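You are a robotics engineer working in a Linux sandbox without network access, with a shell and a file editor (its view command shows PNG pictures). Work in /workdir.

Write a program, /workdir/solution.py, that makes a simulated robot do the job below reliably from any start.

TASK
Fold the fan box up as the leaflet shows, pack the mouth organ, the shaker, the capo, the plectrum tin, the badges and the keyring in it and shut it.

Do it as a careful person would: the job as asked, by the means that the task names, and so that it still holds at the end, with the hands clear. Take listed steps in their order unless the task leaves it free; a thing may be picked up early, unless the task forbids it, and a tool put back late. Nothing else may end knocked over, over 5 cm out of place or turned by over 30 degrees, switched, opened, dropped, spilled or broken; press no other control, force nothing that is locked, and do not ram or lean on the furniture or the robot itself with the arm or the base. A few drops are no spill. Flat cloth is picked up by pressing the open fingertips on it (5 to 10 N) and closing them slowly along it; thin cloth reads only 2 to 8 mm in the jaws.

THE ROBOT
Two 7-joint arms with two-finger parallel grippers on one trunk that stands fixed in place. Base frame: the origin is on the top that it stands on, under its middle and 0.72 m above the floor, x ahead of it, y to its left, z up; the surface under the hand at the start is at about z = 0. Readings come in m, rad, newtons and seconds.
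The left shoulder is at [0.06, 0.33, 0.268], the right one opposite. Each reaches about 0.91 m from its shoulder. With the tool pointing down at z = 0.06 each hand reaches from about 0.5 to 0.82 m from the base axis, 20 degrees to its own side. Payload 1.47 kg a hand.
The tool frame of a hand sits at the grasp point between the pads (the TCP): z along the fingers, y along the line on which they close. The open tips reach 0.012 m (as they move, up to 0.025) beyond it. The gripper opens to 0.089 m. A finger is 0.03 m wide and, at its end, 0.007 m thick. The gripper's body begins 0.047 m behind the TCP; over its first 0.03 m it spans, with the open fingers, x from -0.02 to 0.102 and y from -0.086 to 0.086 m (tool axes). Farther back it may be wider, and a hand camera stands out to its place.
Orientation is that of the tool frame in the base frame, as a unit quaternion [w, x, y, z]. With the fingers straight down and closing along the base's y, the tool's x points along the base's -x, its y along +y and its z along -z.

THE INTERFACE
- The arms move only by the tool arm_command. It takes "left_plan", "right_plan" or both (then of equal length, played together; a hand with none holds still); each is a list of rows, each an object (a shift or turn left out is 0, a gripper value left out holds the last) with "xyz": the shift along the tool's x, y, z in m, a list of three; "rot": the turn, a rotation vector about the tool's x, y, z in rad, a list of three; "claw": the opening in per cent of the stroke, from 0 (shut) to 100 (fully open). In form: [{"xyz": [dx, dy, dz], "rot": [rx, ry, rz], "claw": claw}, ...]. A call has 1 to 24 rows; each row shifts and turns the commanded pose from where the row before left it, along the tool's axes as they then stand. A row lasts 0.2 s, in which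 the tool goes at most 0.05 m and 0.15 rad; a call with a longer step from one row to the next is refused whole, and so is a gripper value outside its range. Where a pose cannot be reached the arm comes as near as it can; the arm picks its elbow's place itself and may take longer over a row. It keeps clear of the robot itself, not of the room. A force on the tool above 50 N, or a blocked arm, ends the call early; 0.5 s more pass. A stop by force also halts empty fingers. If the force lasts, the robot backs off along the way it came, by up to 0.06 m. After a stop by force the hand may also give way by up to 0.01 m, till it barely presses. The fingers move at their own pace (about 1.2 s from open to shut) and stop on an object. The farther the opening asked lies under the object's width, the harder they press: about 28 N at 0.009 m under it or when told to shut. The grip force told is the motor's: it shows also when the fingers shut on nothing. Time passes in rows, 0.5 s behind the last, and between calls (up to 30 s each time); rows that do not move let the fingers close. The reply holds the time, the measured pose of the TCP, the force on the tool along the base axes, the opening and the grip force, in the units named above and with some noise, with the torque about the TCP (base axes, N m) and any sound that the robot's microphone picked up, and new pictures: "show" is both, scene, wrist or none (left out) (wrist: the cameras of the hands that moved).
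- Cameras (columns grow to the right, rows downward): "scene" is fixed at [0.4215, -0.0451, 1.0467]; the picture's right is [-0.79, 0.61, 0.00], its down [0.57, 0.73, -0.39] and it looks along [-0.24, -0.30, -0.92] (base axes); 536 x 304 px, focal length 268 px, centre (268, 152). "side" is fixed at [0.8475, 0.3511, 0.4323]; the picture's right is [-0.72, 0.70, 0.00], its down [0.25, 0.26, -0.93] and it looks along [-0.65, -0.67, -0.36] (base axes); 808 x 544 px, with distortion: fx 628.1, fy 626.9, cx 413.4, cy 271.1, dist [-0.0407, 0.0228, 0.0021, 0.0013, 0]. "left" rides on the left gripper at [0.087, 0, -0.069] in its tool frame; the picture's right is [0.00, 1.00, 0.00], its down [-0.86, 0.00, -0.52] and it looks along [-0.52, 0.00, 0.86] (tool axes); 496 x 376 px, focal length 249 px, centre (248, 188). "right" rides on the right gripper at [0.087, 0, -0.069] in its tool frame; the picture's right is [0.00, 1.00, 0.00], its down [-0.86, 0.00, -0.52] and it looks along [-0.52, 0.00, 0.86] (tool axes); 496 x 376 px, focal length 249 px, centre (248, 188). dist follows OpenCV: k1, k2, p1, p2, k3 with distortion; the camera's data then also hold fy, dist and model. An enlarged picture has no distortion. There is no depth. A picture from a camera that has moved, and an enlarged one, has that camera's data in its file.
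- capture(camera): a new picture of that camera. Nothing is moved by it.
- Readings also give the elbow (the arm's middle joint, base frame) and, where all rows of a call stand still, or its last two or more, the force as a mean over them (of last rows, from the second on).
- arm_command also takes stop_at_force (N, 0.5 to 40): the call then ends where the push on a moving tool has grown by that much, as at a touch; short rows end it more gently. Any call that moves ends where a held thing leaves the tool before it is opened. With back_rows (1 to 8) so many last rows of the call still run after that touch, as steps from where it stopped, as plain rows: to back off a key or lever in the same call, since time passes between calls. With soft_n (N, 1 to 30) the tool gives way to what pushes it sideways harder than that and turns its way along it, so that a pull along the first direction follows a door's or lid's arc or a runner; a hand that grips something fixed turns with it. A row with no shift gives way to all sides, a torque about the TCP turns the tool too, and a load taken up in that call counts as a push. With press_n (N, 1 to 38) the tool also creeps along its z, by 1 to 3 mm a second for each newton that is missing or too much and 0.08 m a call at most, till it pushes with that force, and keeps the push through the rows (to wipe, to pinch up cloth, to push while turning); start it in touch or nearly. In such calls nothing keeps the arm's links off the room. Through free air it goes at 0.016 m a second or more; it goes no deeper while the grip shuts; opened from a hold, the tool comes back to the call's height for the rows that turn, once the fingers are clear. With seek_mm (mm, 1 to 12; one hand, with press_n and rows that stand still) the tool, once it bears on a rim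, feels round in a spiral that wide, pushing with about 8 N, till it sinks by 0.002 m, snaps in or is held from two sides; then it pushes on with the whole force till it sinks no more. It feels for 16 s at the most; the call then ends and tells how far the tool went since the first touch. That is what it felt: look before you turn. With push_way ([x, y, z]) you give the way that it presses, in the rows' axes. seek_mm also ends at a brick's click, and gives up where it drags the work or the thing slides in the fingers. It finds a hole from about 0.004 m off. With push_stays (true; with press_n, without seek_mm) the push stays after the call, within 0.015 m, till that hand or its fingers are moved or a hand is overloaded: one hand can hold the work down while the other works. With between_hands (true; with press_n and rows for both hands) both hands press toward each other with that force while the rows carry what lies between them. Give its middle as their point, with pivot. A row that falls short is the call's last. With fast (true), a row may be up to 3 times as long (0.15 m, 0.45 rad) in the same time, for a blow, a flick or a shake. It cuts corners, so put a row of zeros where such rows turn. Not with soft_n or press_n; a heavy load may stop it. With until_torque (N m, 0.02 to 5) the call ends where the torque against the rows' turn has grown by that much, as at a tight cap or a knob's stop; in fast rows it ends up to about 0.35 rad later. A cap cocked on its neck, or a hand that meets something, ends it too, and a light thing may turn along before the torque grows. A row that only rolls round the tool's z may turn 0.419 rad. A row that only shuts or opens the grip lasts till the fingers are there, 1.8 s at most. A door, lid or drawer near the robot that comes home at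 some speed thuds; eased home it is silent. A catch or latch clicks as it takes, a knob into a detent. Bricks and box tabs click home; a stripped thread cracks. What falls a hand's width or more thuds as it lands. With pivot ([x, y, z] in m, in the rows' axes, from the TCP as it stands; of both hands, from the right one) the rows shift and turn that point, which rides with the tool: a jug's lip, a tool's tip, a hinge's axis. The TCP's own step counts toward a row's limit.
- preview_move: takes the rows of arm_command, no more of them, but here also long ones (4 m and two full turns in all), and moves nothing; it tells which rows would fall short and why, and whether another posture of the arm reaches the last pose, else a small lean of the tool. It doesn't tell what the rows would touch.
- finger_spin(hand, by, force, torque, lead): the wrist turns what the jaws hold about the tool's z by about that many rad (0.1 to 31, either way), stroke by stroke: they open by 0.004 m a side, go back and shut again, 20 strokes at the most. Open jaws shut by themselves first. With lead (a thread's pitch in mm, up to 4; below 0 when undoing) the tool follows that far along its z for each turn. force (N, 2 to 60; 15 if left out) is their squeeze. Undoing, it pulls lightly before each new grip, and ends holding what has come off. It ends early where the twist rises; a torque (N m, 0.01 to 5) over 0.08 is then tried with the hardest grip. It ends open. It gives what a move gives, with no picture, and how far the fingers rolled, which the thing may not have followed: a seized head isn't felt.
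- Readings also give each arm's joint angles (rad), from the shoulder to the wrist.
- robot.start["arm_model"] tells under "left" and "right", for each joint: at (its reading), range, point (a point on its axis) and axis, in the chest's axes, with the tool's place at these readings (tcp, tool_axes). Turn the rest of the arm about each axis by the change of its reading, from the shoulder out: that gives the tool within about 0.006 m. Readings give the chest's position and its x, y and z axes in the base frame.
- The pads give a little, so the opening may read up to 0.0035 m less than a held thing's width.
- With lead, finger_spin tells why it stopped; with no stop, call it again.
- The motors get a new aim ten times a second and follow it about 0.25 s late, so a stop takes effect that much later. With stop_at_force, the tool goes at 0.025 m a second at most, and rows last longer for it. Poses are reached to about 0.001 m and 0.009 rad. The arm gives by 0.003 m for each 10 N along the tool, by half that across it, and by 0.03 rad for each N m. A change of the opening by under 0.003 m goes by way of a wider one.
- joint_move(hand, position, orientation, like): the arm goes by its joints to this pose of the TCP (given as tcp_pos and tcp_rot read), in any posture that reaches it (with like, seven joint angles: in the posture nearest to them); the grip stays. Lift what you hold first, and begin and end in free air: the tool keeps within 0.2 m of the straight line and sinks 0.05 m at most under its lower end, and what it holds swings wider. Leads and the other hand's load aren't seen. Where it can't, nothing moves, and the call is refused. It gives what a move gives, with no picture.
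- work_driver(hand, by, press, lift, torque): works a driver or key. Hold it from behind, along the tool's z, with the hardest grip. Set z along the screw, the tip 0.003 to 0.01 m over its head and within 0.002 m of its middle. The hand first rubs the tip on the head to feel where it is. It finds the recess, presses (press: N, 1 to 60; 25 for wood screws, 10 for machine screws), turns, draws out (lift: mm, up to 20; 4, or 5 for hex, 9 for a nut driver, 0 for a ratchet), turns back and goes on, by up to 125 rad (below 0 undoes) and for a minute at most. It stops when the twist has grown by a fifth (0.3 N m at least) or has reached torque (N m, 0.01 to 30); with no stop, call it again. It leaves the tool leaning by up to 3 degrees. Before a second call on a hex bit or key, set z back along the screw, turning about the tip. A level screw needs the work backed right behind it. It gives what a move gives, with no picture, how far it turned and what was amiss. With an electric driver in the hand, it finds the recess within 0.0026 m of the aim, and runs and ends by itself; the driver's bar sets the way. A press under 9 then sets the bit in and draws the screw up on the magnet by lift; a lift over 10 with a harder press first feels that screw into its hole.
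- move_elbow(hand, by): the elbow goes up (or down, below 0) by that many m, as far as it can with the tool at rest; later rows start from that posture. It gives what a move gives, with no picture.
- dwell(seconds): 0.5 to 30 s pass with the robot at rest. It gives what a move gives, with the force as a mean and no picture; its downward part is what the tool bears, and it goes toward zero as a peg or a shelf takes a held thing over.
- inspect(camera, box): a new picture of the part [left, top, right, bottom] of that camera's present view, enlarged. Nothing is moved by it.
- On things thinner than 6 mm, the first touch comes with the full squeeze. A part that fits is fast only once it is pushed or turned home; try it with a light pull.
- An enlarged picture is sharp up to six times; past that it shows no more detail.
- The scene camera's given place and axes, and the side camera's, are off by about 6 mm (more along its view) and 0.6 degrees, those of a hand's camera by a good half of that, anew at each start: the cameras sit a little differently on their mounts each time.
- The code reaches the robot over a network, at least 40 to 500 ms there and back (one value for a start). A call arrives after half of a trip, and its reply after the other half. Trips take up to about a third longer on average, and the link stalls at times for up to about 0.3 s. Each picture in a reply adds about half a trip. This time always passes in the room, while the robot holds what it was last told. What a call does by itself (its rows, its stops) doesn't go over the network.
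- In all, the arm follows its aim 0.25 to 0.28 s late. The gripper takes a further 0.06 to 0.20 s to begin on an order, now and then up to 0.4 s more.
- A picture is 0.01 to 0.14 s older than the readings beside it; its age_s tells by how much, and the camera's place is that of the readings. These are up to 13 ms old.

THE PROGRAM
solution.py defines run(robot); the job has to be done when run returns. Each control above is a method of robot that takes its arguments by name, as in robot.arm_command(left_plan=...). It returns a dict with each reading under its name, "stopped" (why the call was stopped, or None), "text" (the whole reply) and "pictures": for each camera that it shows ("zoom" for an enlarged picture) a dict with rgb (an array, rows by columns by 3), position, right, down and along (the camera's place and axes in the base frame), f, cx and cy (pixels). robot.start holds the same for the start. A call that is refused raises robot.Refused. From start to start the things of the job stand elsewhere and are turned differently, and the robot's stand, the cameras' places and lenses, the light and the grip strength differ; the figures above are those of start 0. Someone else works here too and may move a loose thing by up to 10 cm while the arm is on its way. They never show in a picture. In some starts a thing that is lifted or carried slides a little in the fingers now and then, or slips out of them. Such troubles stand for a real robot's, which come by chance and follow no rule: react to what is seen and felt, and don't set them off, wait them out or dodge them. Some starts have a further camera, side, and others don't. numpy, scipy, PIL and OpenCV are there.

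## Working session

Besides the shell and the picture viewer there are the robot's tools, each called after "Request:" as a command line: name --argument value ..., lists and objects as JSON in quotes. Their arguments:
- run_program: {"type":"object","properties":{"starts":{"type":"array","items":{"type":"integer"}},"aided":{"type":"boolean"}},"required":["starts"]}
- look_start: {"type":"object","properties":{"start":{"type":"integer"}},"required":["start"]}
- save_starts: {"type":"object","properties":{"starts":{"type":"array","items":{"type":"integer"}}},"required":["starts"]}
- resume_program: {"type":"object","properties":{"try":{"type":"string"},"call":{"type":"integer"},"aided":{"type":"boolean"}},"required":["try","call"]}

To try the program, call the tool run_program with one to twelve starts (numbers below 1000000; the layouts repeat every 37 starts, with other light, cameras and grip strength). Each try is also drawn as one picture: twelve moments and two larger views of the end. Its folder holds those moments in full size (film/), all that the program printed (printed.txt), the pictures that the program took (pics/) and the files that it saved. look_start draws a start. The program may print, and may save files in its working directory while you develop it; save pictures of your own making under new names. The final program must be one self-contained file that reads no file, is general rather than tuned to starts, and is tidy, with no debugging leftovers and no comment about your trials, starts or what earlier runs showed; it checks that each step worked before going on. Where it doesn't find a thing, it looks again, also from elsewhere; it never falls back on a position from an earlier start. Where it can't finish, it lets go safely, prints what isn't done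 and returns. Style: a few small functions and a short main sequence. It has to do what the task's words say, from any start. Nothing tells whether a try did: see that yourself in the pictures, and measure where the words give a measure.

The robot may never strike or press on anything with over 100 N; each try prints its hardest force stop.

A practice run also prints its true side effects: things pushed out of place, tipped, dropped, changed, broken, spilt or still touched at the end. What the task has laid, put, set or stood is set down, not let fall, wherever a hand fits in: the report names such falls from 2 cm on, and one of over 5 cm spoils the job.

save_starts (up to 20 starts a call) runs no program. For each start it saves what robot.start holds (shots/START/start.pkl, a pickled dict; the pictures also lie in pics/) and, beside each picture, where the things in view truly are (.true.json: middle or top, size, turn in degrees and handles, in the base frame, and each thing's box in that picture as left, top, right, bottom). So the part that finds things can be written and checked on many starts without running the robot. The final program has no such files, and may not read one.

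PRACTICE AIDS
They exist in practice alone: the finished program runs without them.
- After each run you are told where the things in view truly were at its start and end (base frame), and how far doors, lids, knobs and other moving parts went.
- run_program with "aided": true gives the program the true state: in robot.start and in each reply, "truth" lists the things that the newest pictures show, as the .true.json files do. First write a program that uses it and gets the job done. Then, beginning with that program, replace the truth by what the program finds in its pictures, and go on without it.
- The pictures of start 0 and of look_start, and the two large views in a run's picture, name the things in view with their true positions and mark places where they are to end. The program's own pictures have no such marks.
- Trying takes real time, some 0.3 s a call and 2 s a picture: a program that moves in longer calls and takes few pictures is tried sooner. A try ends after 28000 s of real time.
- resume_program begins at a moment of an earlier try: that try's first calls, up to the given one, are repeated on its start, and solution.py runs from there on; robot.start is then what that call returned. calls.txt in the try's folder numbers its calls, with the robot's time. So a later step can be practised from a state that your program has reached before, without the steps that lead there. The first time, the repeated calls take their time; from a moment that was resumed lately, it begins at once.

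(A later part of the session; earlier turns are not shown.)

Request:
run_program --starts '[0,2,8,11]' --aided true

```text
start 0: the program ran to its end; ended at 480 s after 225 calls; force stops 0; side effects: none; picture: runs/056_start0/film.png
truly, at the start (base frame, m): fan box middle [0.315, -0.147, 0.002], turned 61.0 degrees; mouth organ middle [0.172, -0.589, 0.019], turned -21.0 degrees; fan box inside top [0.313, -0.146, 0.003], turned 61.0 degrees; shaker middle [0.235, -0.442, 0.018], turned -20.0 degrees; capo middle [0.204, -0.515, 0.017], turned -25.0 degrees; plectrum tin middle [0.274, -0.632, 0.016], turned -26.0 degrees; badges middle [0.336, -0.485, 0.017], turned -23.0 degrees; keyring middle [0.305, -0.558, 0.018], turned -19.0 degrees; lead tester power switch middle [0.025, -0.928, 0.122], turned to -0.0 degrees (shut 0.0, open 50.0); fan box right side middle [0.374, -0.04, 0.002], turned to 0.0 degrees (shut 90.0, open 0.0); fan box right front ear middle [0.477, -0.097, 0.002], turned to -0.0 degrees (shut 90.0, open 0.0); fan box right back ear middle [0.272, 0.017, 0.002], turned to 0.0 degrees (shut 90.0, open 0.0); fan box front wall middle [0.417, -0.204, 0.002], turned to -0.0 degrees (shut 90.0, open 0.0); fan box wall top middle [0.443, -0.218, 0.002], turned to -0.0 degrees (shut 90.0, open 0.0); fan box back wall middle [0.212, -0.09, 0.002], turned to -0.0 degrees (shut 90.0, open 0.0); fan box inner wall middle [0.468, -0.231, 0.002], turned to 0.0 degrees (shut 90.0, open 0.0)
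truly, at the end (base frame, m): fan box middle [0.297, -0.04, 0.002], turned 41.0 degrees; mouth organ middle [0.172, -0.589, 0.019], turned -21.0 degrees; fan box inside top [0.296, -0.039, 0.003], turned 41.0 degrees; shaker middle [0.235, -0.442, 0.018], turned -20.0 degrees; capo middle [0.204, -0.515, 0.017], turned -25.0 degrees; plectrum tin middle [0.274, -0.632, 0.016], turned -26.0 degrees; badges middle [0.336, -0.485, 0.017], turned -23.0 degrees; keyring middle [0.305, -0.558, 0.018], turned -19.0 degrees; fan box inner wall middle [0.386, -0.144, 0.062], turned to 12.9 degrees (shut 90.0, open 0.0); fan box right front ear middle [0.407, -0.065, 0.027], turned to 85.3 degrees (shut 90.0, open 0.0); fan box right back ear middle [0.289, 0.074, 0.027], turned to 83.4 degrees (shut 90.0, open 0.0); fan box right side middle [0.37, 0.023, 0.027], turned to 89.7 degrees (shut 90.0, open 0.0); fan box wall top middle [0.385, -0.143, 0.034], turned to 41.4 degrees (shut 90.0, open 0.0); fan box left back ear middle [0.183, -0.015, 0.029], turned to 80.5 degrees (shut 90.0, open 0.0); fan box left front ear middle [0.304, -0.155, 0.029], turned to 82.3 degrees (shut 90.0, open 0.0); fan box front wall middle [0.37, -0.126, 0.016], turned to 34.0 degrees (shut 90.0, open 0.0)
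truly, parts that move: lead tester power switch turns from 0 (shut) to 50 (open) degrees: -0 at the start, -0 to -0 on the way, -0 at the end; fan box right side turns from 90 (shut) to 0 (open) degrees: 0 at the start, 0 to 161.3 on the way, 89.7 at the end; fan box right front ear turns from 90 (shut) to 0 (open) degrees: -0 at the start, -78.9 to 163 on the way, 85.3 at the end; fan box right back ear turns from 90 (shut) to 0 (open) degrees: 0 at the start, -78.8 to 162.8 on the way, 83.4 at the end; fan box front wall turns from 90 (shut) to 0 (open) degrees: -0 at the start, -1.2 to 89 on the way, 34 at the end; fan box wall top turns from 90 (shut) to 0 (open) degrees: -0 at the start, -0 to 43.4 on the way, 41.4 at the end; fan box back wall turns from 90 (shut) to 0 (open) degrees: -0 at the start, -0.1 to 1 on the way, -0 at the end; fan box inner wall turns from 90 (shut) to 0 (open) degrees: 0 at the start, -1.6 to 13.2 on the way, 12.9 at the end
ile "solution.py", line 1429, in <lambda>
    name='tabs', done=lambda bench: 'front wall' in walls(bench.box) and bench.arms.heard.count('click') >= 2)],
                                                    ~~~~~^^^^^^^^^^^
  File "solution.py", line 957, in walls
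    return [name for name in ('right side', 'left side') if box[name] > 70] + ['front wall'] * (box['rim'] + box['inner wall'] > 160)
                                                                              ~~~~~~~~~~~~~~~^~~~~~~~~~~~~~~~~~~~~~~~~~~~~~~~~~~~~~~~
TypeError: can't multiply sequence by non-int of type 'numpy.bool'

t 479 n225 END real 541

start 2: the program ran to its end; ended at 704 s after 318 calls; force stops 2, the hardest at 50 N; side effects: none; picture: runs/056_start2/film.png
truly, at the start (base frame, m): fan box middle [0.267, 0.189, 0.002], turned 11.0 degrees; mouth organ middle [0.315, -0.187, 0.019], turned 178.0 degrees; fan box inside top [0.266, 0.19, 0.003], turned 11.0 degrees; shaker middle [0.304, -0.346, 0.018], turned 179.0 degrees; capo middle [0.31, -0.267, 0.017], turned 174.0 degrees; plectrum tin middle [0.205, -0.179, 0.016], turned 173.0 degrees; badges middle [0.194, -0.339, 0.017], turned 176.0 degrees; keyring middle [0.2, -0.259, 0.018], turned -180.0 degrees; fan box inner wall middle [0.299, 0.017, 0.002], turned to 0.0 degrees (shut 90.0, open 0.0); fan box wall top middle [0.293, 0.045, 0.002], turned to -0.0 degrees (shut 90.0, open 0.0); fan box right front ear middle [0.408, 0.096, 0.002], turned to -0.0 degrees (shut 90.0, open 0.0); fan box front wall middle [0.288, 0.073, 0.002], turned to -0.0 degrees (shut 90.0, open 0.0); fan box left front ear middle [0.168, 0.051, 0.002], turned to -0.0 degrees (shut 90.0, open 0.0); gift board middle [0.265, -0.264, 0.004], turned 176.0 degrees; fan box right side middle [0.387, 0.211, 0.002], turned to 0.0 degrees (shut 90.0, open 0.0); fan box left side middle [0.147, 0.166, 0.002], turned to 0.0 degrees (shut 90.0, open 0.0)
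truly, at the end (base frame, m): fan box middle [0.316, 0.133, 0.002], turned 8.0 degrees; mouth organ middle [0.315, -0.187, 0.019], turned 178.0 degrees; fan box inside top [0.316, 0.135, 0.003], turned 8.0 degrees; shaker middle [0.304, -0.346, 0.018], turned 179.0 degrees; capo middle [0.31, -0.267, 0.017], turned 174.0 degrees; plectrum tin middle [0.205, -0.179, 0.016], turned 173.0 degrees; badges middle [0.194, -0.339, 0.017], turned 176.0 degrees; keyring middle [0.2, -0.259, 0.018], turned -180.0 degrees; fan box inner wall middle [0.334, 0.001, 0.064], turned to 5.4 degrees (shut 90.0, open 0.0); fan box wall top middle [0.334, 0.002, 0.036], turned to 47.4 degrees (shut 90.0, open 0.0); fan box left front ear middle [0.262, 0.034, 0.027], turned to 85.6 degrees (shut 90.0, open 0.0); fan box right front ear middle [0.395, 0.053, 0.027], turned to 86.0 degrees (shut 90.0, open 0.0); fan box left side middle [0.22, 0.12, 0.027], turned to 89.6 degrees (shut 90.0, open 0.0); fan box right back ear middle [0.371, 0.232, 0.027], turned to 84.8 degrees (shut 90.0, open 0.0); fan box front wall middle [0.332, 0.022, 0.017], turned to 37.1 degrees (shut 90.0, open 0.0); fan box right side middle [0.412, 0.146, 0.027], turned to 90.0 degrees (shut 90.0, open 0.0)
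truly, parts that move: fan box inner wall turns from 90 (shut) to 0 (open) degrees: 0 at the start, -1.6 to 12.4 on the way, 5.4 at the end; fan box wall top turns from 90 (shut) to 0 (open) degrees: -0 at the start, -0.8 to 47.7 on the way, 47.4 at the end; fan box right front ear turns from 90 (shut) to 0 (open) degrees: -0 at the start, -78.6 to 165.1 on the way, 86 at the end; fan box front wall turns from 90 (shut) to 0 (open) degrees: -0 at the start, -1 to 89.4 on the way, 37.1 at the end; fan box left front ear turns from 90 (shut) to 0 (open) degrees: -0 at the start, -76.7 to 164.8 on the way, 85.6 at the end; fan box right side turns from 90 (shut) to 0 (open) degrees: 0 at the start, 0 to 161.1 on the way, 90 at the end; fan box left side turns from 90 (shut) to 0 (open) degrees: 0 at the start, 0 to 160.4 on the way, 89.6 at the end; fan box right lid wing turns from 90 (shut) to 0 (open) degrees: 0 at the start, 0 to 0.1 on the way, 0.1 at the end
t 168 n 80 TROUBLE the right hand finds no hold on the card
t 198 n 96 TROUBLE the left hand was stopped (stopped (left hand): the force on the tool passed its limit at 50 N (the readings are from after the sto
t 260 n120 TROUBLE the right hand was stopped (stopped in row 3 (left hand): the force on the tool passed its limit at 50 N (the readings are from aft
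t 567 n251 TROUBLE the pad slips off the edge of the card
ile "solution.py", line 1429, in <lambda>
    name='tabs', done=lambda bench: 'front wall' in walls(bench.box) and bench.arms.heard.count('click') >= 2)],
                                                    ~~~~~^^^^^^^^^^^
  File "solution.py", line 957, in walls
    return [name for name in ('right side', 'left side') if box[name] > 70] + ['front wall'] * (box['rim'] + box['inner wall'] > 160)
                                                                              ~~~~~~~~~~~~~~~^~~~~~~~~~~~~~~~~~~~~~~~~~~~~~~~~~~~~~~~
TypeError: can't multiply sequence by non-int of type 'numpy.bool'

t 703 n318 END real 897

start 8: the program ran to its end; ended at 523 s after 275 calls; force stops 5, the hardest at 53 N; side effects: none; picture: runs/056_start8/film.png
truly, at the start (base frame, m): fan box middle [0.159, 0.137, 0.002], turned -7.0 degrees; mouth organ middle [0.244, -0.353, 0.019], turned 18.0 degrees; fan box inside top [0.159, 0.139, 0.003], turned -7.0 degrees; shaker middle [0.199, -0.2, 0.018], turned 19.0 degrees; capo middle [0.222, -0.277, 0.017], turned 14.0 degrees; plectrum tin middle [0.35, -0.323, 0.016], turned 13.0 degrees; badges middle [0.305, -0.169, 0.017], turned 16.0 degrees; keyring middle [0.327, -0.246, 0.018], turned 20.0 degrees; fan box right front ear middle [0.266, 0.006, 0.002], turned to -0.0 degrees (shut 90.0, open 0.0); fan box right side middle [0.28, 0.122, 0.002], turned to 0.0 degrees (shut 90.0, open 0.0); gift board middle [0.265, -0.264, 0.004], turned 16.0 degrees; fan box inner wall middle [0.138, -0.036, 0.002], turned to 0.0 degrees (shut 90.0, open 0.0); fan box wall top middle [0.141, -0.008, 0.002], turned to -0.0 degrees (shut 90.0, open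 0.0); fan box front wall middle [0.145, 0.021, 0.002], turned to -0.0 degrees (shut 90.0, open 0.0); fan box right back ear middle [0.294, 0.238, 0.002], turned to 0.0 degrees (shut 90.0, open 0.0)
truly, at the end (base frame, m): fan box middle [0.356, 0.13, 0.002], turned -8.0 degrees; mouth organ middle [0.244, -0.353, 0.019], turned 18.0 degrees; fan box inside top [0.356, 0.132, 0.003], turned -8.0 degrees; shaker middle [0.199, -0.2, 0.018], turned 19.0 degrees; capo middle [0.222, -0.277, 0.017], turned 14.0 degrees; plectrum tin middle [0.35, -0.323, 0.016], turned 13.0 degrees; badges middle [0.305, -0.169, 0.017], turned 16.0 degrees; keyring middle [0.327, -0.246, 0.018], turned 20.0 degrees; fan box right side middle [0.452, 0.117, 0.027], turned to 88.3 degrees (shut 90.0, open 0.0); fan box right front ear middle [0.455, 0.005, 0.026], turned to -40.1 degrees (shut 90.0, open 0.0); fan box back wall middle [0.372, 0.246, 0.002], turned to 0.0 degrees (shut 90.0, open 0.0); fan box left back ear middle [0.256, 0.256, 0.026], turned to -37.9 degrees (shut 90.0, open 0.0); fan box left side middle [0.258, 0.144, 0.027], turned to 86.4 degrees (shut 90.0, open 0.0); fan box lid middle [0.387, 0.357, 0.002], turned to -0.0 degrees (shut 90.0, open 0.0); fan box front wall middle [0.339, 0.014, 0.002], turned to 0.4 degrees (shut 90.0, open 0.0); fan box right back ear middle [0.485, 0.223, 0.026], turned to -40.2 degrees (shut 90.0, open 0.0)
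truly, parts that move: fan box right front ear turns from 90 (shut) to 0 (open) degrees: -0 at the start, -78.8 to -0 on the way, -40.1 at the end; fan box right side turns from 90 (shut) to 0 (open) degrees: 0 at the start, 0 to 161.3 on the way, 88.3 at the end; fan box inner wall turns from 90 (shut) to 0 (open) degrees: 0 at the start, 0 to 0 on the way, -0 at the end; fan box wall top turns from 90 (shut) to 0 (open) degrees: -0 at the start, -0 to -0 on the way, -0 at the end; fan box front wall turns from 90 (shut) to 0 (open) degrees: -0 at the start, -0 to 0.5 on the way, 0.4 at the end; fan box right back ear turns from 90 (shut) to 0 (open) degrees: 0 at the start, -78.8 to 0 on the way, -40.2 at the end; fan box right lid wing turns from 90 (shut) to 0 (open) degrees: 0 at the start, 0 to 0 on the way, 0 at the end; fan box lid flap turns from 90 (shut) to 0 (open) degrees: 0 at the start, 0 to 0 on the way, 0 at the end
t 242 n120 TROUBLE the right hand was stopped (stopped in row 6 (right hand): the force on the tool passed its limit at 53 N (the readings are from af
t 273 n136 TROUBLE the right hand was stopped (stopped in row 5 (right hand): the force on the tool passed its limit at 50 N (the readings are from af
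t 305 n152 TROUBLE the right hand was stopped (stopped in row 5 (right hand): the force on the tool passed its limit at 50 N (the readings are from af
t 389 n202 TROUBLE the pad slips off the edge of the card
t 422 n218 TROUBLE the right hand was stopped (stopped in row 5 (right hand): the force on the tool passed its limit at 52 N (the readings are from af
t 516 n269 TROUBLE the right hand was stopped (stopped in row 5 (right hand): the force on the tool passed its limit at 50 N (the readings are from af
t 523 n275 TROUBLE the right hand was stopped (stopped in row 5 (right hand): the force on the tool passed its limit at 50 N (the readings are from af
Stopped, because the right hand was stopped (stopped in row 5 (right hand): the force on the tool passed its limit at 50 N (the readings are from after the stop); the commanded pose is now the measured one). Not done: right side, left side, right front ear, left front ear, right back ear, left back ear, front wall, inner wall, right side, left side, tabs, right wing, left wing, flap, back wall, shaker, capo, mouth organ, keyring, plectrum tin, badges, lid.
t 523 n275 END real 609

start 11: the program ran to its end; ended at 467 s after 228 calls; force stops 0; side effects: none; picture: runs/056_start11/film.png
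truly, at the start (base frame, m): fan box middle [0.255, 0.014, 0.002], turned 9.0 degrees; mouth organ middle [0.225, -0.502, 0.019], turned -3.0 degrees; fan box inside top [0.254, 0.016, 0.003], turned 9.0 degrees; shaker middle [0.24, -0.343, 0.018], turned -2.0 degrees; capo middle [0.232, -0.422, 0.017], turned -7.0 degrees; plectrum tin middle [0.334, -0.512, 0.016], turned -8.0 degrees; badges middle [0.349, -0.353, 0.017], turned -5.0 degrees; keyring middle [0.342, -0.433, 0.018], turned -1.0 degrees; lead tester power switch middle [-0.075, -0.728, 0.122], turned to -0.0 degrees (shut 0.0, open 50.0); lead tester test button middle [-0.13, -0.8, 0.113], slid to -0.0 (shut 0.0, open 0.002); fan box right front ear middle [0.394, -0.082, 0.002], turned to -0.0 degrees (shut 90.0, open 0.0); fan box right side middle [0.375, 0.034, 0.002], turned to 0.0 degrees (shut 90.0, open 0.0); fan box right back ear middle [0.356, 0.149, 0.002], turned to 0.0 degrees (shut 90.0, open 0.0); fan box front wall middle [0.273, -0.102, 0.002], turned to -0.0 degrees (shut 90.0, open 0.0); fan box wall top middle [0.278, -0.13, 0.002], turned to -0.0 degrees (shut 90.0, open 0.0); fan box inner wall middle [0.283, -0.158, 0.002], turned to 0.0 degrees (shut 90.0, open 0.0)
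truly, at the end (base frame, m): fan box middle [0.309, 0.07, 0.002], turned 14.0 degrees; mouth organ middle [0.225, -0.502, 0.019], turned -3.0 degrees; fan box inside top [0.309, 0.072, 0.003], turned 14.0 degrees; shaker middle [0.24, -0.343, 0.018], turned -2.0 degrees; capo middle [0.232, -0.422, 0.017], turned -7.0 degrees; plectrum tin middle [0.334, -0.512, 0.016], turned -8.0 degrees; badges middle [0.349, -0.353, 0.017], turned -5.0 degrees; keyring middle [0.342, -0.433, 0.018], turned -1.0 degrees; fan box inner wall middle [0.343, -0.061, 0.062], turned to 7.5 degrees (shut 90.0, open 0.0); fan box left front ear middle [0.266, -0.034, 0.027], turned to 85.6 degrees (shut 90.0, open 0.0); fan box wall top middle [0.342, -0.06, 0.034], turned to 46.6 degrees (shut 90.0, open 0.0); fan box right back ear middle [0.355, 0.177, 0.029], turned to 82.2 degrees (shut 90.0, open 0.0); fan box left side middle [0.215, 0.046, 0.027], turned to 89.9 degrees (shut 90.0, open 0.0); fan box right front ear middle [0.399, -0.001, 0.03], turned to 84.4 degrees (shut 90.0, open 0.0); fan box front wall middle [0.337, -0.039, 0.016], turned to 34.1 degrees (shut 90.0, open 0.0); fan box right side middle [0.405, 0.095, 0.027], turned to 84.9 degrees (shut 90.0, open 0.0)
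truly, parts that move: lead tester power switch turns from 0 (shut) to 50 (open) degrees: -0 at the start, -0 to -0 on the way, -0 at the end; lead tester test button slides from 0 (shut) to 2 (open) mm: -0 at the start, -0 to -0 on the way, -0 at the end; fan box right front ear turns from 90 (shut) to 0 (open) degrees: -0 at the start, -60.1 to 163.5 on the way, 84.4 at the end; fan box right side turns from 90 (shut) to 0 (open) degrees: 0 at the start, 0 to 156.2 on the way, 84.9 at the end; fan box right back ear turns from 90 (shut) to 0 (open) degrees: 0 at the start, -60 to 161.8 on the way, 82.2 at the end; fan box front wall turns from 90 (shut) to 0 (open) degrees: -0 at the start, -12.6 to 87.5 on the way, 34.1 at the end; fan box wall top turns from 90 (shut) to 0 (open) degrees: -0 at the start, -0 to 48.4 on the way, 46.6 at the end; fan box inner wall turns from 90 (shut) to 0 (open) degrees: 0 at the start, 0 to 12.7 on the way, 7.5 at the end
ile "solution.py", line 1429, in <lambda>
    name='tabs', done=lambda bench: 'front wall' in walls(bench.box) and bench.arms.heard.count('click') >= 2)],
                                                    ~~~~~^^^^^^^^^^^
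  File "solution.py", line 957, in walls
    return [name for name in ('right side', 'left side') if box[name] > 70] + ['front wall'] * (box['rim'] + box['inner wall'] > 160)
                                                                              ~~~~~~~~~~~~~~~^~~~~~~~~~~~~~~~~~~~~~~~~~~~~~~~~~~~~~~~
TypeError: can't multiply sequence by non-int of type 'numpy.bool'

t 466 n228 END real 527
```

```bash
cd /workdir && cut -c1-200 runs/056_start0/log.txt | head -80; echo; cut -c1-200 runs/056_start2/log.txt | head -100
```

```text
t  63 n 27   box (0.3150, -0.1464, 61.1) agree 0.95 err [0.  0.6] 0.1 
t  63 n 27 STAGE ['right side', 'left side'] real 73
t  63 n 27   plan right 7 44 room 0.037
t  74 n 30     approach 0.91
t  95 n 39     edge 0.0 [ -6.99 -20.85  10.44]
t 128 n 59   box (0.3134, -0.1431, 60.3) agree 0.95 err [-0.6  0.9] 0.3 ls=87/85 lfe=-38/-34 lbe=-35/-34
t 128 n 59   plan left 9 52 room 0.036
t 138 n 61     approach 0.86
t 160 n 71     edge 0.0066 [ 2.77 16.89 13.06]
t 196 n 92   box (0.3124, -0.1445, 60.4) agree 0.95 err [0.4 0.5] 0.4 rs=90/91 rfe=-40 rbe=-40/-41 ls=87/85 lfe=-37/-34 lbe=-35/-34
t 196 n 92 STAGE ['right front ear', 'left front ear'] real 228
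t 196 n 92   plan right 0 16 room 0.055
t 202 n 94     approach 0.94
t 225 n106   box (0.3121, -0.1440, 60.4) agree 0.95 err [0.1 0. ] 0.4 rs=86/87 rfe=84/84 rbe=-39/-41 ls=87/85 lfe=-38/-34 lbe=-35/-34
t 225 n106   plan right 3 37 room 0.047
t 234 n108     approach 0.76
t 260 n120   box (0.3120, -0.1435, 60.5) agree 0.94 err [-0.   0.5] 0.5 rs=86/87 rfe=84/84 rbe=-39/-41 ls=83/82 lfe=82/82 lbe=-34/-34
t 260 n120 STAGE ['right back ear', 'left back ear'] real 304
t 260 n120   plan left 12 55 room 0.065
t 268 n122     approach 0.90
t 294 n133   box (0.3116, -0.1433, 60.4) agree 0.92 err [0.6 0.7] 0.4 rs=83/84 rfe=83/84 rbe=82/84 ls=83/82 lfe=82/82 lbe=-34/-34
t 294 n133   plan left 13 17 room 0.038
t 299 n135     approach 0.91
t 324 n147   box (0.3114, -0.1429, 60.4) agree 0.92 err [-0.6  1.1] 0.4 rs=83/84 rfe=83/84 rbe=83/84 ls=82/81 lfe=82/82 lbe=80/81
t 324 n147 STAGE ['front wall'] real 371
t 324 n147   station ['front wall', 'inner wall', 'right side'] (0.3000, -0.0400, 40.4) real 371
t 333 n151     approach 0.88
t 348 n160   box (0.2987, -0.0393, 40.5) agree 0.91 err [-0.3  0.7] 0.5 rs=88/90 rfe=86/84 rbe=82/84 ls=82/81 lfe=83/82 lbe=82/81
t 348 n160   plan right 0 24 room 0.044
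t 357 n163     approach 0.92
t 376 n172     edge 0.0 [ 10.26 -11.3    0.31]
t 387 n177     edge 0.0 [ 9.17 -9.12  0.64]
t 410 n189   box (0.2984, -0.0390, 40.2) agree 0.94 err [-0.6  1. ] 0.2 fw=44/43 rim=2/10 rs=88 rfe=84/84 rbe=82/84 ls=82/81 lfe=83/82 lbe=83/81
t 410 n189 STAGE ['inner wall'] real 458
t 410 n189   plan right 0 None room 0.051
t 420 n193     approach 0.91
t 436 n202   box (0.2959, -0.0388, 40.4) agree 0.93 err [-1.1  1.2] 0.4 fw=33/34 rim=9/42 iw=47/13 rs=87 rfe=83/83 rbe=82/83 ls=82/81 lfe=82/81 lbe=83/80
t 436 n202 STAGE ['right side', 'left side'] real 493
t 436 n202   plan right 0 None room 0.092
t 445 n205     approach 0.85
t 457 n213   box (0.2951, -0.0397, 40.5) agree 0.93 err [-0.9  1.3] 0.5 fw=34/34 rim=8/42 iw=48/13 rs=90 rfe=85/85 rbe=82/83 ls=82/81 lfe=80/81 lbe=83/80
t 457 n213   plan left 0 None room 0.089
t 466 n217     approach 0.91
t 479 n225   box (0.2955, -0.0390, 40.5) agree 0.93 err [-1.5  1. ] -0.5 fw=35/34 rim=6/41 iw=47/13 rs=90/90 rfe=83/85 rbe=82/83 ls=88 lfe=82/82 lbe=79/80
t 479 n225 STAGE ['tabs'] real 541
t 479 n225 Traceback (most recent call last):
  File "solution.py", line 1542, in run
    try: _run(robot)
         ~~~~^^^^^^^
  File "solution.py", line 1464, in run
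    work_through(bench, todo[0], sum(todo[1:], []))
    ~~~~~~~~~~~~^^^^^^^^^^^^^^^^^^^^^^^^^^^^^^^^^^^
  File "solution.py", line 1490, in g
    r = f(*a, **k)
  File "solution.py", line 1442, in work_through
    rooms = [(step.plan(bench, bench.box)[0].room, step) for step in stage if not step.done(bench)]
                                                                                  ~~~~~~~~~^^^^^^^
  File "solution.py", line 1429, in <lambda>
    name='tabs', done=lambda bench: 'front wall' in walls(bench.box) and bench.arms.heard.count('click') >= 2)],
                                                    ~~~~~^^^^^^^^^^^
  File "solution.py", line 957, in walls
    return [name for name in ('right side', 'left side') if box[name] > 70] + ['front wall'] * (box['rim'] + box['inner wall'] > 160)
                                                                              ~~~~~~~~~~~~~~~^~~~~~~~~~~~~~~~~~~~~~~~~~~~~~~~~~~~~~~~
TypeError: can't multiply sequence by non-int of type 'numpy.bool'

t 479 n225 END real 541

t  62 n 28   box (0.2668, 0.1901, 10.7) agree 0.96 err [-0.2  1.1] -0.3 
t  62 n 28 STAGE ['right side', 'left side'] real 70
t  62 n 28   plan right 8 52 room 0.023
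t  77 n 32     approach 0.88
t 105 n 46     edge 0.0115 [14.99  6.68 -0.37]
t 145 n 70   box (0.2660, 0.1894, 9.8) agree 0.89 err [0.  1.4] -0.2 rs=93/93 rfe=-40/-41 rbe=-41/-41
t 145 n 70   plan left 7 45 room 0.009
t 154 n 72     approach 0.85
t 168 n 80 TROUBLE the right hand finds no hold on the card
t 173 n 85   box (0.2653, 0.1839, 9.9) agree 0.91 err [0.3 1.9] -0.1 rs=94/93 rfe=-40/-41 rbe=-41/-41 lbe=4
t 173 n 85   plan left 13 71 room 0.012
t 181 n 87     approach 0.88
t 198 n 96       stopped joint_move stopped (left hand): the force on the tool passed its limit at 50 N (the readings are from after the stop) (hand on the other arm); the commanded pose is now th
t 198 n 96 TROUBLE the left hand was stopped (stopped (left hand): the force on the tool passed its limit at 50 N (the readings are from after the stop) (hand on the other arm); the commanded pose is 
t 200 n 97       right hand out of reach, approached as far as the arm can: row 2 (row 2: the arm would meet the other arm; short by 0.035 m and 0.0 rad)
t 200 n 97       stopped ['right_plan'] stopped in row 2 (left hand): the arm was blocked (arm near the other arm); the commanded pose is now the measured one
t 201 n 98       right hand out of reach, approached as far as the arm can: row 1 (row 1: the arm would meet the other arm; short by 0.01 m and 0.0 rad)
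t 202 n 99       right hand out of reach, approached as far as the arm can: row 1 (row 1: the arm would meet the other arm; short by 0.036 m and 0.0 rad)
t 203 n100       right hand out of reach, approached as far as the arm can: row 1 (row 1: the arm would meet the other arm; short by 0.025 m and 0.0 rad)
t 212 n105   box (0.3188, 0.1244, 7.1) agree 0.98 err [0.8 2.4] 0.1 rs=86/86 rfe=-39 rbe=-44 lfe=3 lbe=3/0
t 212 n105   plan right 3 15 room 0.031
t 228 n108     approach 0.86
t 258 n119     edge 0.0025 [-15.53  -1.55  10.11]
t 260 n120       stopped ['right_plan'] stopped in row 3 (left hand): the force on the tool passed its limit at 50 N (the readings are from after the stop); the commanded pose is now the measured one
t 260 n120 TROUBLE the right hand was stopped (stopped in row 3 (left hand): the force on the tool passed its limit at 50 N (the readings are from after the stop); the commanded pose is now the measur
t 267 n126   box (0.3215, 0.1240, 7.6) agree 0.92 err [0.5 2. ] -0.4 rs=87/86 rfe=-42/-41 rbe=-42/-41
t 267 n126   plan right 3 15 room 0.033
t 275 n128     approach 0.89
t 302 n138     edge 0.0 [-15.39  -3.23   6.84]
t 346 n160   box (0.3202, 0.1273, 7.9) agree 0.92 err [0.2 2.3] -0.1 rs=87/86 rfe=-41 rbe=-42/-41 ls=95/94 lfe=-41/-41 lbe=-37/-41
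t 346 n160 STAGE ['right front ear', 'left front ear'] real 392
t 346 n160   plan right 0 18 room 0.056
t 354 n162     approach 0.94
t 376 n174   box (0.3191, 0.1271, 7.9) agree 0.93 err [0.1 2.1] -0.1 rs=88/87 rfe=83/85 rbe=-41/-41 ls=96/94 lfe=-40/-41 lbe=-38
t 376 n174   plan right 4 47 room 0.049
t 381 n176     approach 0.96
t 403 n187   box (0.3188, 0.1268, 8.0) agree 0.92 err [-0.2  1.8] 0.0 rs=88/87 rfe=84/85 rbe=-41/-41 ls=87/85 lfe=83/85 lbe=-44
t 403 n187 STAGE ['right back ear', 'left back ear'] real 452
t 403 n187   plan left 4 43 room 0.043
t 410 n189     approach 0.93
t 435 n201   box (0.3188, 0.1264, 8.1) agree 0.93 err [0.8 1.4] 0.1 rs=85/84 rfe=83/85 rbe=86/86 ls=86/85 lfe=83/85 lbe=-44
t 435 n201   plan right 11 36 room 0.010
t 440 n203     approach 0.97
t 473 n215   box (0.3185, 0.1267, 8.1) agree 0.91 err [0.5 1.7] 0.1 rs=85/84 rfe=83/85 rbe=86/86 ls=77/76 lfe=83/85 lbe=83/84
t 473 n215 STAGE ['front wall'] real 544
t 473 n215   plan right 1 20 room 0.034
t 478 n217     approach 0.95
t 498 n224     edge 0.0 [  1.8  -12.74   3.77]
t 513 n230     edge 0.0018 [  0.69 -11.22   7.69]
t 530 n237     edge 0.0016 [  1.91 -10.17   4.88]
t 545 n243     edge 0.0033 [  1.29 -12.59   6.85]
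t 560 n249     edge 0.0035 [  1.53 -10.19   7.44]
t 567 n251 TROUBLE the pad slips off the edge of the card
t 574 n257   box (0.3154, 0.1333, 7.7) agree 0.94 err [0.4 2.3] -0.3 rim=-3 rs=85/84 rfe=82/85 rbe=85/85 ls=77/76 lfe=83/85 lbe=83/84
t 574 n257   plan right 3 20 room 0.035
t 581 n259     approach 0.96
t 601 n265     edge 0.0 [  2.74 -16.02   4.48]
t 616 n271     edge 0.0 [  0.84 -13.93   5.46]
t 644 n283   box (0.3139, 0.1357, 7.4) agree 0.96 err [-0.1  1.7] 0.4 fw=47/44 rim=3/12 rs=85 rfe=83/85 rbe=85/85 ls=78/76 lfe=83/85 lbe=83/84
t 644 n283 STAGE ['inner wall'] real 805
t 644 n283   plan right 0 None room 0.046
t 652 n287     approach 0.88
t 666 n296   box (0.3134, 0.1350, 7.4) agree 0.95 err [0.4 2. ] 0.4 fw=39/37 rim=8/47 iw=44/5 rs=85/84 rfe=82/84 rbe=85/85 ls=78/76 lfe=81/84 lbe=83
t 666 n296 STAGE ['right side', 'left side'] real 845
t 666 n296   plan right 0 None room 0.077
t 675 n299     approach 0.89
t 686 n307   box (0.3153, 0.1349, 7.7) agree 0.95 err [0.3 1.9] -0.3 fw=39/37 rim=7/47 iw=45/5 rs=91/90 rfe=82/86 rbe=85/85 ls=78/76 lfe=81/84 lbe=83
t 686 n307   plan right 0 None room 0.069
t 692 n310     approach 0.88
t 703 n318   box (0.3164, 0.1350, 7.9) agree 0.95 err [0.4 2. ] -0.1 fw=39/37 rim=6/47 iw=45/5 rs=91/90 rfe=81/86 rbe=85/85 ls=91/90 lfe=83/86 lbe=84
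t 703 n318 STAGE ['tabs'] real 897
t 703 n318 Traceback (most recent call last):
  File "solution.py", line 1542, in run
    try: _run(robot)
         ~~~~^^^^^^^
  File "solution.py", line 1464, in run
    work_through(bench, todo[0], sum(todo[1:], []))
    ~~~~~~~~~~~~^^^^^^^^^^^^^^^^^^^^^^^^^^^^^^^^^^^
  File "solution.py", line 1490, in g
    r = f(*a, **k)
  File "solution.py", line 1442, in work_through
    rooms = [(step.plan(bench, bench.box)[0].room, step) for step in stage if not step.done(bench)]
                                                                                  ~~~~~~~~~^^^^^^^
  File "solution.py", line 1429, in <lambda>
    name='tabs', done=lambda bench: 'front wall' in walls(bench.box) and bench.arms.heard.count('click') >= 2)],
                                                    ~~~~~^^^^^^^^^^^
  File "solution.py", line 957, in walls
    return [name for name in ('right side', 'left side') if box[name] > 70] + ['front wall'] * (box['rim'] + box['inner wall'] > 160)
                                                                              ~~~~~~~~~~~~~~~^~~~~~~~~~~~~~~~~~~~~~~~~~~~~~~~~~~~~~~~
TypeError: can't multiply sequence by non-int of type 'numpy.bool'

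t 703 n318 END real 897
```

```bash
cd /workdir && cut -c1-200 runs/056_start8/log.txt | head -80; echo; cut -c1-200 runs/056_start11/log.txt | head -70; head -5 runs/056_start8/calls.txt | cut -c1-200
```

```text
t  61 n 27   box (0.1588, 0.1346, 353.0) agree 0.96 err [-0.2 -2.4] 0.0 
t  61 n 27 STAGE ['right side', 'left side'] real 62
t  61 n 27   plan right 0 7 room 0.008
t  73 n 31     approach 0.83
t  96 n 42     edge 0.0041 [15.42 -4.02  2.  ]
t 134 n 65   box (0.1593, 0.1356, 353.0) agree 0.96 err [-0.7 -3.4] 0.0 rs=90/92 rfe=-39/-40 rbe=-39/-40
t 134 n 65   station ['left side', 'right front ear', 'left front ear'] (0.3600, 0.1200, 353.0) real 142
t 145 n 69     approach 0.88
t 162 n 78   box (0.3608, 0.1201, 352.9) agree 0.91 err [ 0.8 -1.9] -0.1 rs=91/90 rfe=-42/-40 rbe=-39/-40
t 162 n 78   plan right 3 15 room 0.036
t 165 n 80     approach 0.84
t 187 n 90     edge 0.003 [-15.23   1.     3.67]
t 217 n110   box (0.3584, 0.1230, 352.9) agree 0.90 err [ 0.4 -3. ] -0.1 rs=91/90 rfe=-42/-40 rbe=-39/-40 ls=-18/83 lfe=33 lbe=28/-31
t 217 n110   plan right 3 15 room 0.036
t 225 n112     approach 0.79
t 242 n120       stopped ['right_plan'] stopped in row 6 (right hand): the force on the tool passed its limit at 53 N (the readings are from after the stop); the commanded pose is now the measured one
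t 242 n120 TROUBLE the right hand was stopped (stopped in row 6 (right hand): the force on the tool passed its limit at 53 N (the readings are from after the stop); the commanded pose is now the measu
t 249 n126   box (0.3611, 0.1228, 352.8) agree 0.87 err [ 0.1 -2.2] -0.2 rs=91/90 rfe=-43/-40 rbe=-39/-40 ls=-19/83 lfe=44 lbe=22/-24
t 249 n126   plan right 3 15 room 0.036
t 256 n128     approach 0.77
t 273 n136       stopped ['right_plan'] stopped in row 5 (right hand): the force on the tool passed its limit at 50 N (the readings are from after the stop); the commanded pose is now the measured one
t 273 n136 TROUBLE the right hand was stopped (stopped in row 5 (right hand): the force on the tool passed its limit at 50 N (the readings are from after the stop); the commanded pose is now the measu
t 281 n142   box (0.3618, 0.1229, 353.0) agree 0.87 err [-0.2 -2.1] -0.0 rs=91/90 rfe=-42/-40 rbe=-38/-40 ls=-18/83 lfe=-63 lbe=21/-24
t 281 n142   plan right 3 15 room 0.036
t 288 n144     approach 0.79
t 305 n152       stopped ['right_plan'] stopped in row 5 (right hand): the force on the tool passed its limit at 50 N (the readings are from after the stop); the commanded pose is now the measured one
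t 305 n152 TROUBLE the right hand was stopped (stopped in row 5 (right hand): the force on the tool passed its limit at 50 N (the readings are from after the stop); the commanded pose is now the measu
t 312 n158   box (0.3621, 0.1229, 352.9) agree 0.93 err [ 0.1 -3.1] -0.1 rs=89/88 rfe=-43/-40 rbe=-39/-40 ls=-18/83 lfe=-41 lbe=21/-24
t 312 n158   plan right 3 15 room 0.036
t 319 n160     approach 0.79
t 346 n173     edge None [-3.4   0.78 10.36]
t 357 n180     edge None [-5.76 -0.92 11.55]
t 367 n187     edge None [-4.22  0.04  9.45]
t 377 n194     edge None [-3.66 -1.1   8.32]
t 388 n201     edge None [-3.72  0.4   9.1 ]
t 389 n202 TROUBLE the pad slips off the edge of the card
t 396 n208   box (0.3595, 0.1228, 352.4) agree 0.91 err [-0.5 -2.2] -0.6 rs=89/88 rfe=-42/-40 rbe=-38/-40 ls=-18/83 lfe=19 lbe=16/-17
t 396 n208   plan right 3 15 room 0.036
t 404 n210     approach 0.79
t 422 n218       stopped ['right_plan'] stopped in row 5 (right hand): the force on the tool passed its limit at 52 N (the readings are from after the stop); the commanded pose is now the measured one
t 422 n218 TROUBLE the right hand was stopped (stopped in row 5 (right hand): the force on the tool passed its limit at 52 N (the readings are from after the stop); the commanded pose is now the measu
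t 429 n224   box (0.3591, 0.1232, 352.0) agree 0.95 err [ 0.1 -2.8] -0.0 rs=89/88 rfe=-42/-40 rbe=-38/-40 ls=0/68 lfe=15 lbe=13/-11
t 429 n224   plan right 3 15 room 0.035
t 436 n226     approach 0.83
t 462 n239     edge 0.0197 [-6.46 -1.37 11.75]
t 493 n259   box (0.3558, 0.1274, 351.9) agree 0.89 err [-0.2 -2.6] -0.1 rs=89/88 rfe=-42/-40 rbe=-38/-40 ls=-20/86 lfe=-52 lbe=34/-38
t 493 n259   plan right 3 15 room 0.035
t 499 n261     approach 0.82
t 516 n269       stopped ['right_plan'] stopped in row 5 (right hand): the force on the tool passed its limit at 50 N (the readings are from after the stop); the commanded pose is now the measured one
t 516 n269 TROUBLE the right hand was stopped (stopped in row 5 (right hand): the force on the tool passed its limit at 50 N (the readings are from after the stop); the commanded pose is now the measu
t 523 n275   box (0.3555, 0.1276, 351.9) agree 0.88 err [-0.5 -2.4] -0.1 rs=89/88 rfe=-42/-40 rbe=-38/-40 ls=-21/86 lfe=-52 lbe=34/-38
t 523 n275 TROUBLE the right hand was stopped (stopped in row 5 (right hand): the force on the tool passed its limit at 50 N (the readings are from after the stop); the commanded pose is now the measu
t 523 n275 END real 609

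t  62 n 27   box (0.2560, 0.0143, 9.2) agree 0.95 err [1.  0.3] 0.2 
t  62 n 27 STAGE ['right side', 'left side'] real 64
t  62 n 27   station ['left side', 'right side', 'right front ear'] (0.3200, 0.0000, 9.2) real 65
t  74 n 31     approach 0.86
t  89 n 39   box (0.3012, 0.0064, 8.9) agree 0.90 err [2.2 0.4] -0.1 
t  89 n 39   plan left 6 51 room 0.030
t  95 n 41     approach 0.86
t 114 n 50     edge 0.0081 [15.61  2.12 -0.72]
t 147 n 70   box (0.2993, 0.0065, 9.0) agree 0.91 err [1.3 0.5] 0.0 rs=86/84 rfe=-30/-31 rbe=-32/-31
t 147 n 70   plan right 0 15 room 0.026
t 156 n 72     approach 0.88
t 176 n 81     edge 0.0 [-16.27  -3.53  14.72]
t 210 n102   box (0.2972, 0.0100, 9.7) agree 0.93 err [1.2 0. ] -0.3 rs=85/84 rfe=-31/-31 rbe=-32/-31 ls=91/91 lfe=-41/-40 lbe=-44
t 210 n102 STAGE ['right front ear', 'left front ear'] real 235
t 210 n102   plan right 0 18 room 0.071
t 217 n104     approach 0.95
t 238 n115   box (0.2969, 0.0105, 9.6) agree 0.89 err [0.9 0.5] -0.4 rs=82/81 rfe=84/84 rbe=-32/-31 ls=92/90 lfe=-40/-40 lbe=-43
t 238 n115   plan right 5 52 room 0.039
t 243 n117     approach 0.89
t 270 n130   box (0.3148, 0.0692, 12.8) agree 0.94 err [ 1.8 -1.8] -0.2 rs=86 rfe=85/84 rbe=-28/-28 ls=92/91 lfe=4/7 lbe=-39/-40
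t 270 n130   plan right 0 52 room 0.043
t 280 n132     approach 0.90
t 302 n144   box (0.3131, 0.0715, 12.8) agree 0.88 err [1.1 0.5] -0.2 rs=86/84 rfe=83/84 rbe=-29/-28 ls=88/86 lfe=80/82 lbe=-43
t 302 n144 STAGE ['right back ear', 'left back ear'] real 341
t 302 n144   plan left 4 20 room 0.061
t 307 n146     approach 0.92
t 332 n158   box (0.3131, 0.0705, 12.7) agree 0.90 err [1.1 0.5] -0.3 rs=79/78 rfe=83/84 rbe=82/83 ls=87/86 lfe=80/82 lbe=-44
t 332 n158   plan left 3 17 room 0.042
t 338 n160     approach 0.89
t 361 n172   box (0.3083, 0.0700, 14.5) agree 0.90 err [1.3 1. ] -0.5 rs=79/78 rfe=83/84 rbe=82/83 ls=79/78 lfe=80/82 lbe=80/81
t 361 n172 STAGE ['front wall'] real 403
t 361 n172   plan right 0 20 room 0.047
t 367 n174     approach 0.94
t 383 n181     edge 0.0 [  4.02 -13.98   5.4 ]
t 402 n193   box (0.3078, 0.0713, 14.2) agree 0.95 err [1.8 0.3] 0.2 fw=47/42 rim=-1/11 rs=79 rfe=84/84 rbe=81/83 ls=79/78 lfe=81/82 lbe=79/81
t 402 n193 STAGE ['inner wall'] real 450
t 402 n193   plan right 0 None room 0.066
t 412 n197     approach 0.90
t 427 n206   box (0.3068, 0.0702, 14.2) agree 0.94 err [1.8 0.2] 0.2 fw=36/34 rim=11/47 iw=42/8 rs=79/78 rfe=82/83 rbe=81/82 ls=80/78 lfe=79/81 lbe=79/80
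t 427 n206 STAGE ['right side', 'left side'] real 485
t 427 n206   plan right 3 None room 0.090
t 436 n209     approach 0.89
t 447 n217   box (0.3081, 0.0703, 14.4) agree 0.94 err [1.1 0.3] 0.4 fw=36/34 rim=11/47 iw=43/8 rs=86 rfe=84/84 rbe=80/82 ls=80/78 lfe=79/81 lbe=79/80
t 447 n217   plan right 3 None room 0.064
t 455 n220     approach 0.84
t 466 n228   box (0.3101, 0.0706, 14.3) agree 0.94 err [1.1 0.6] 0.3 fw=36/34 rim=10/47 iw=44/8 rs=86/85 rfe=84/84 rbe=81/82 ls=91/90 lfe=84/86 lbe=79
t 466 n228 STAGE ['tabs'] real 527
t 466 n228 Traceback (most recent call last):
  File "solution.py", line 1542, in run
    try: _run(robot)
         ~~~~^^^^^^^
  File "solution.py", line 1464, in run
    work_through(bench, todo[0], sum(todo[1:], []))
    ~~~~~~~~~~~~^^^^^^^^^^^^^^^^^^^^^^^^^^^^^^^^^^^
  File "solution.py", line 1490, in g
    r = f(*a, **k)
  File "solution.py", line 1442, in work_through
    rooms = [(step.plan(bench, bench.box)[0].room, step) for step in stage if not step.done(bench)]
                                                                                  ~~~~~~~~~^^^^^^^
  File "solution.py", line 1429, in <lambda>
    name='tabs', done=lambda bench: 'front wall' in walls(bench.box) and bench.arms.heard.count('click') >= 2)],
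                                                    ~~~~~^^^^^^^^^^^
  File "solution.py", line 957, in walls
    return [name for name in ('right side', 'left side') if box[name] > 70] + ['front wall'] * (box['rim'] + box['inner wall'] > 160)
                                                                              ~~~~~~~~~~~~~~~^~~~~~~~~~~~~~~~~~~~~~~~~~~~~~~~~~~~~~~~
TypeError: can't multiply sequence by non-int of type 'numpy.bool'

t 466 n228 END real 527
1 1.7 s arm_command
2 2.9 s arm_command
3 5.2 s joint_move
4 6.7 s joint_move
5 11.3 s joint_move
```

View /workdir/runs/056_start8/0110_look.jpg

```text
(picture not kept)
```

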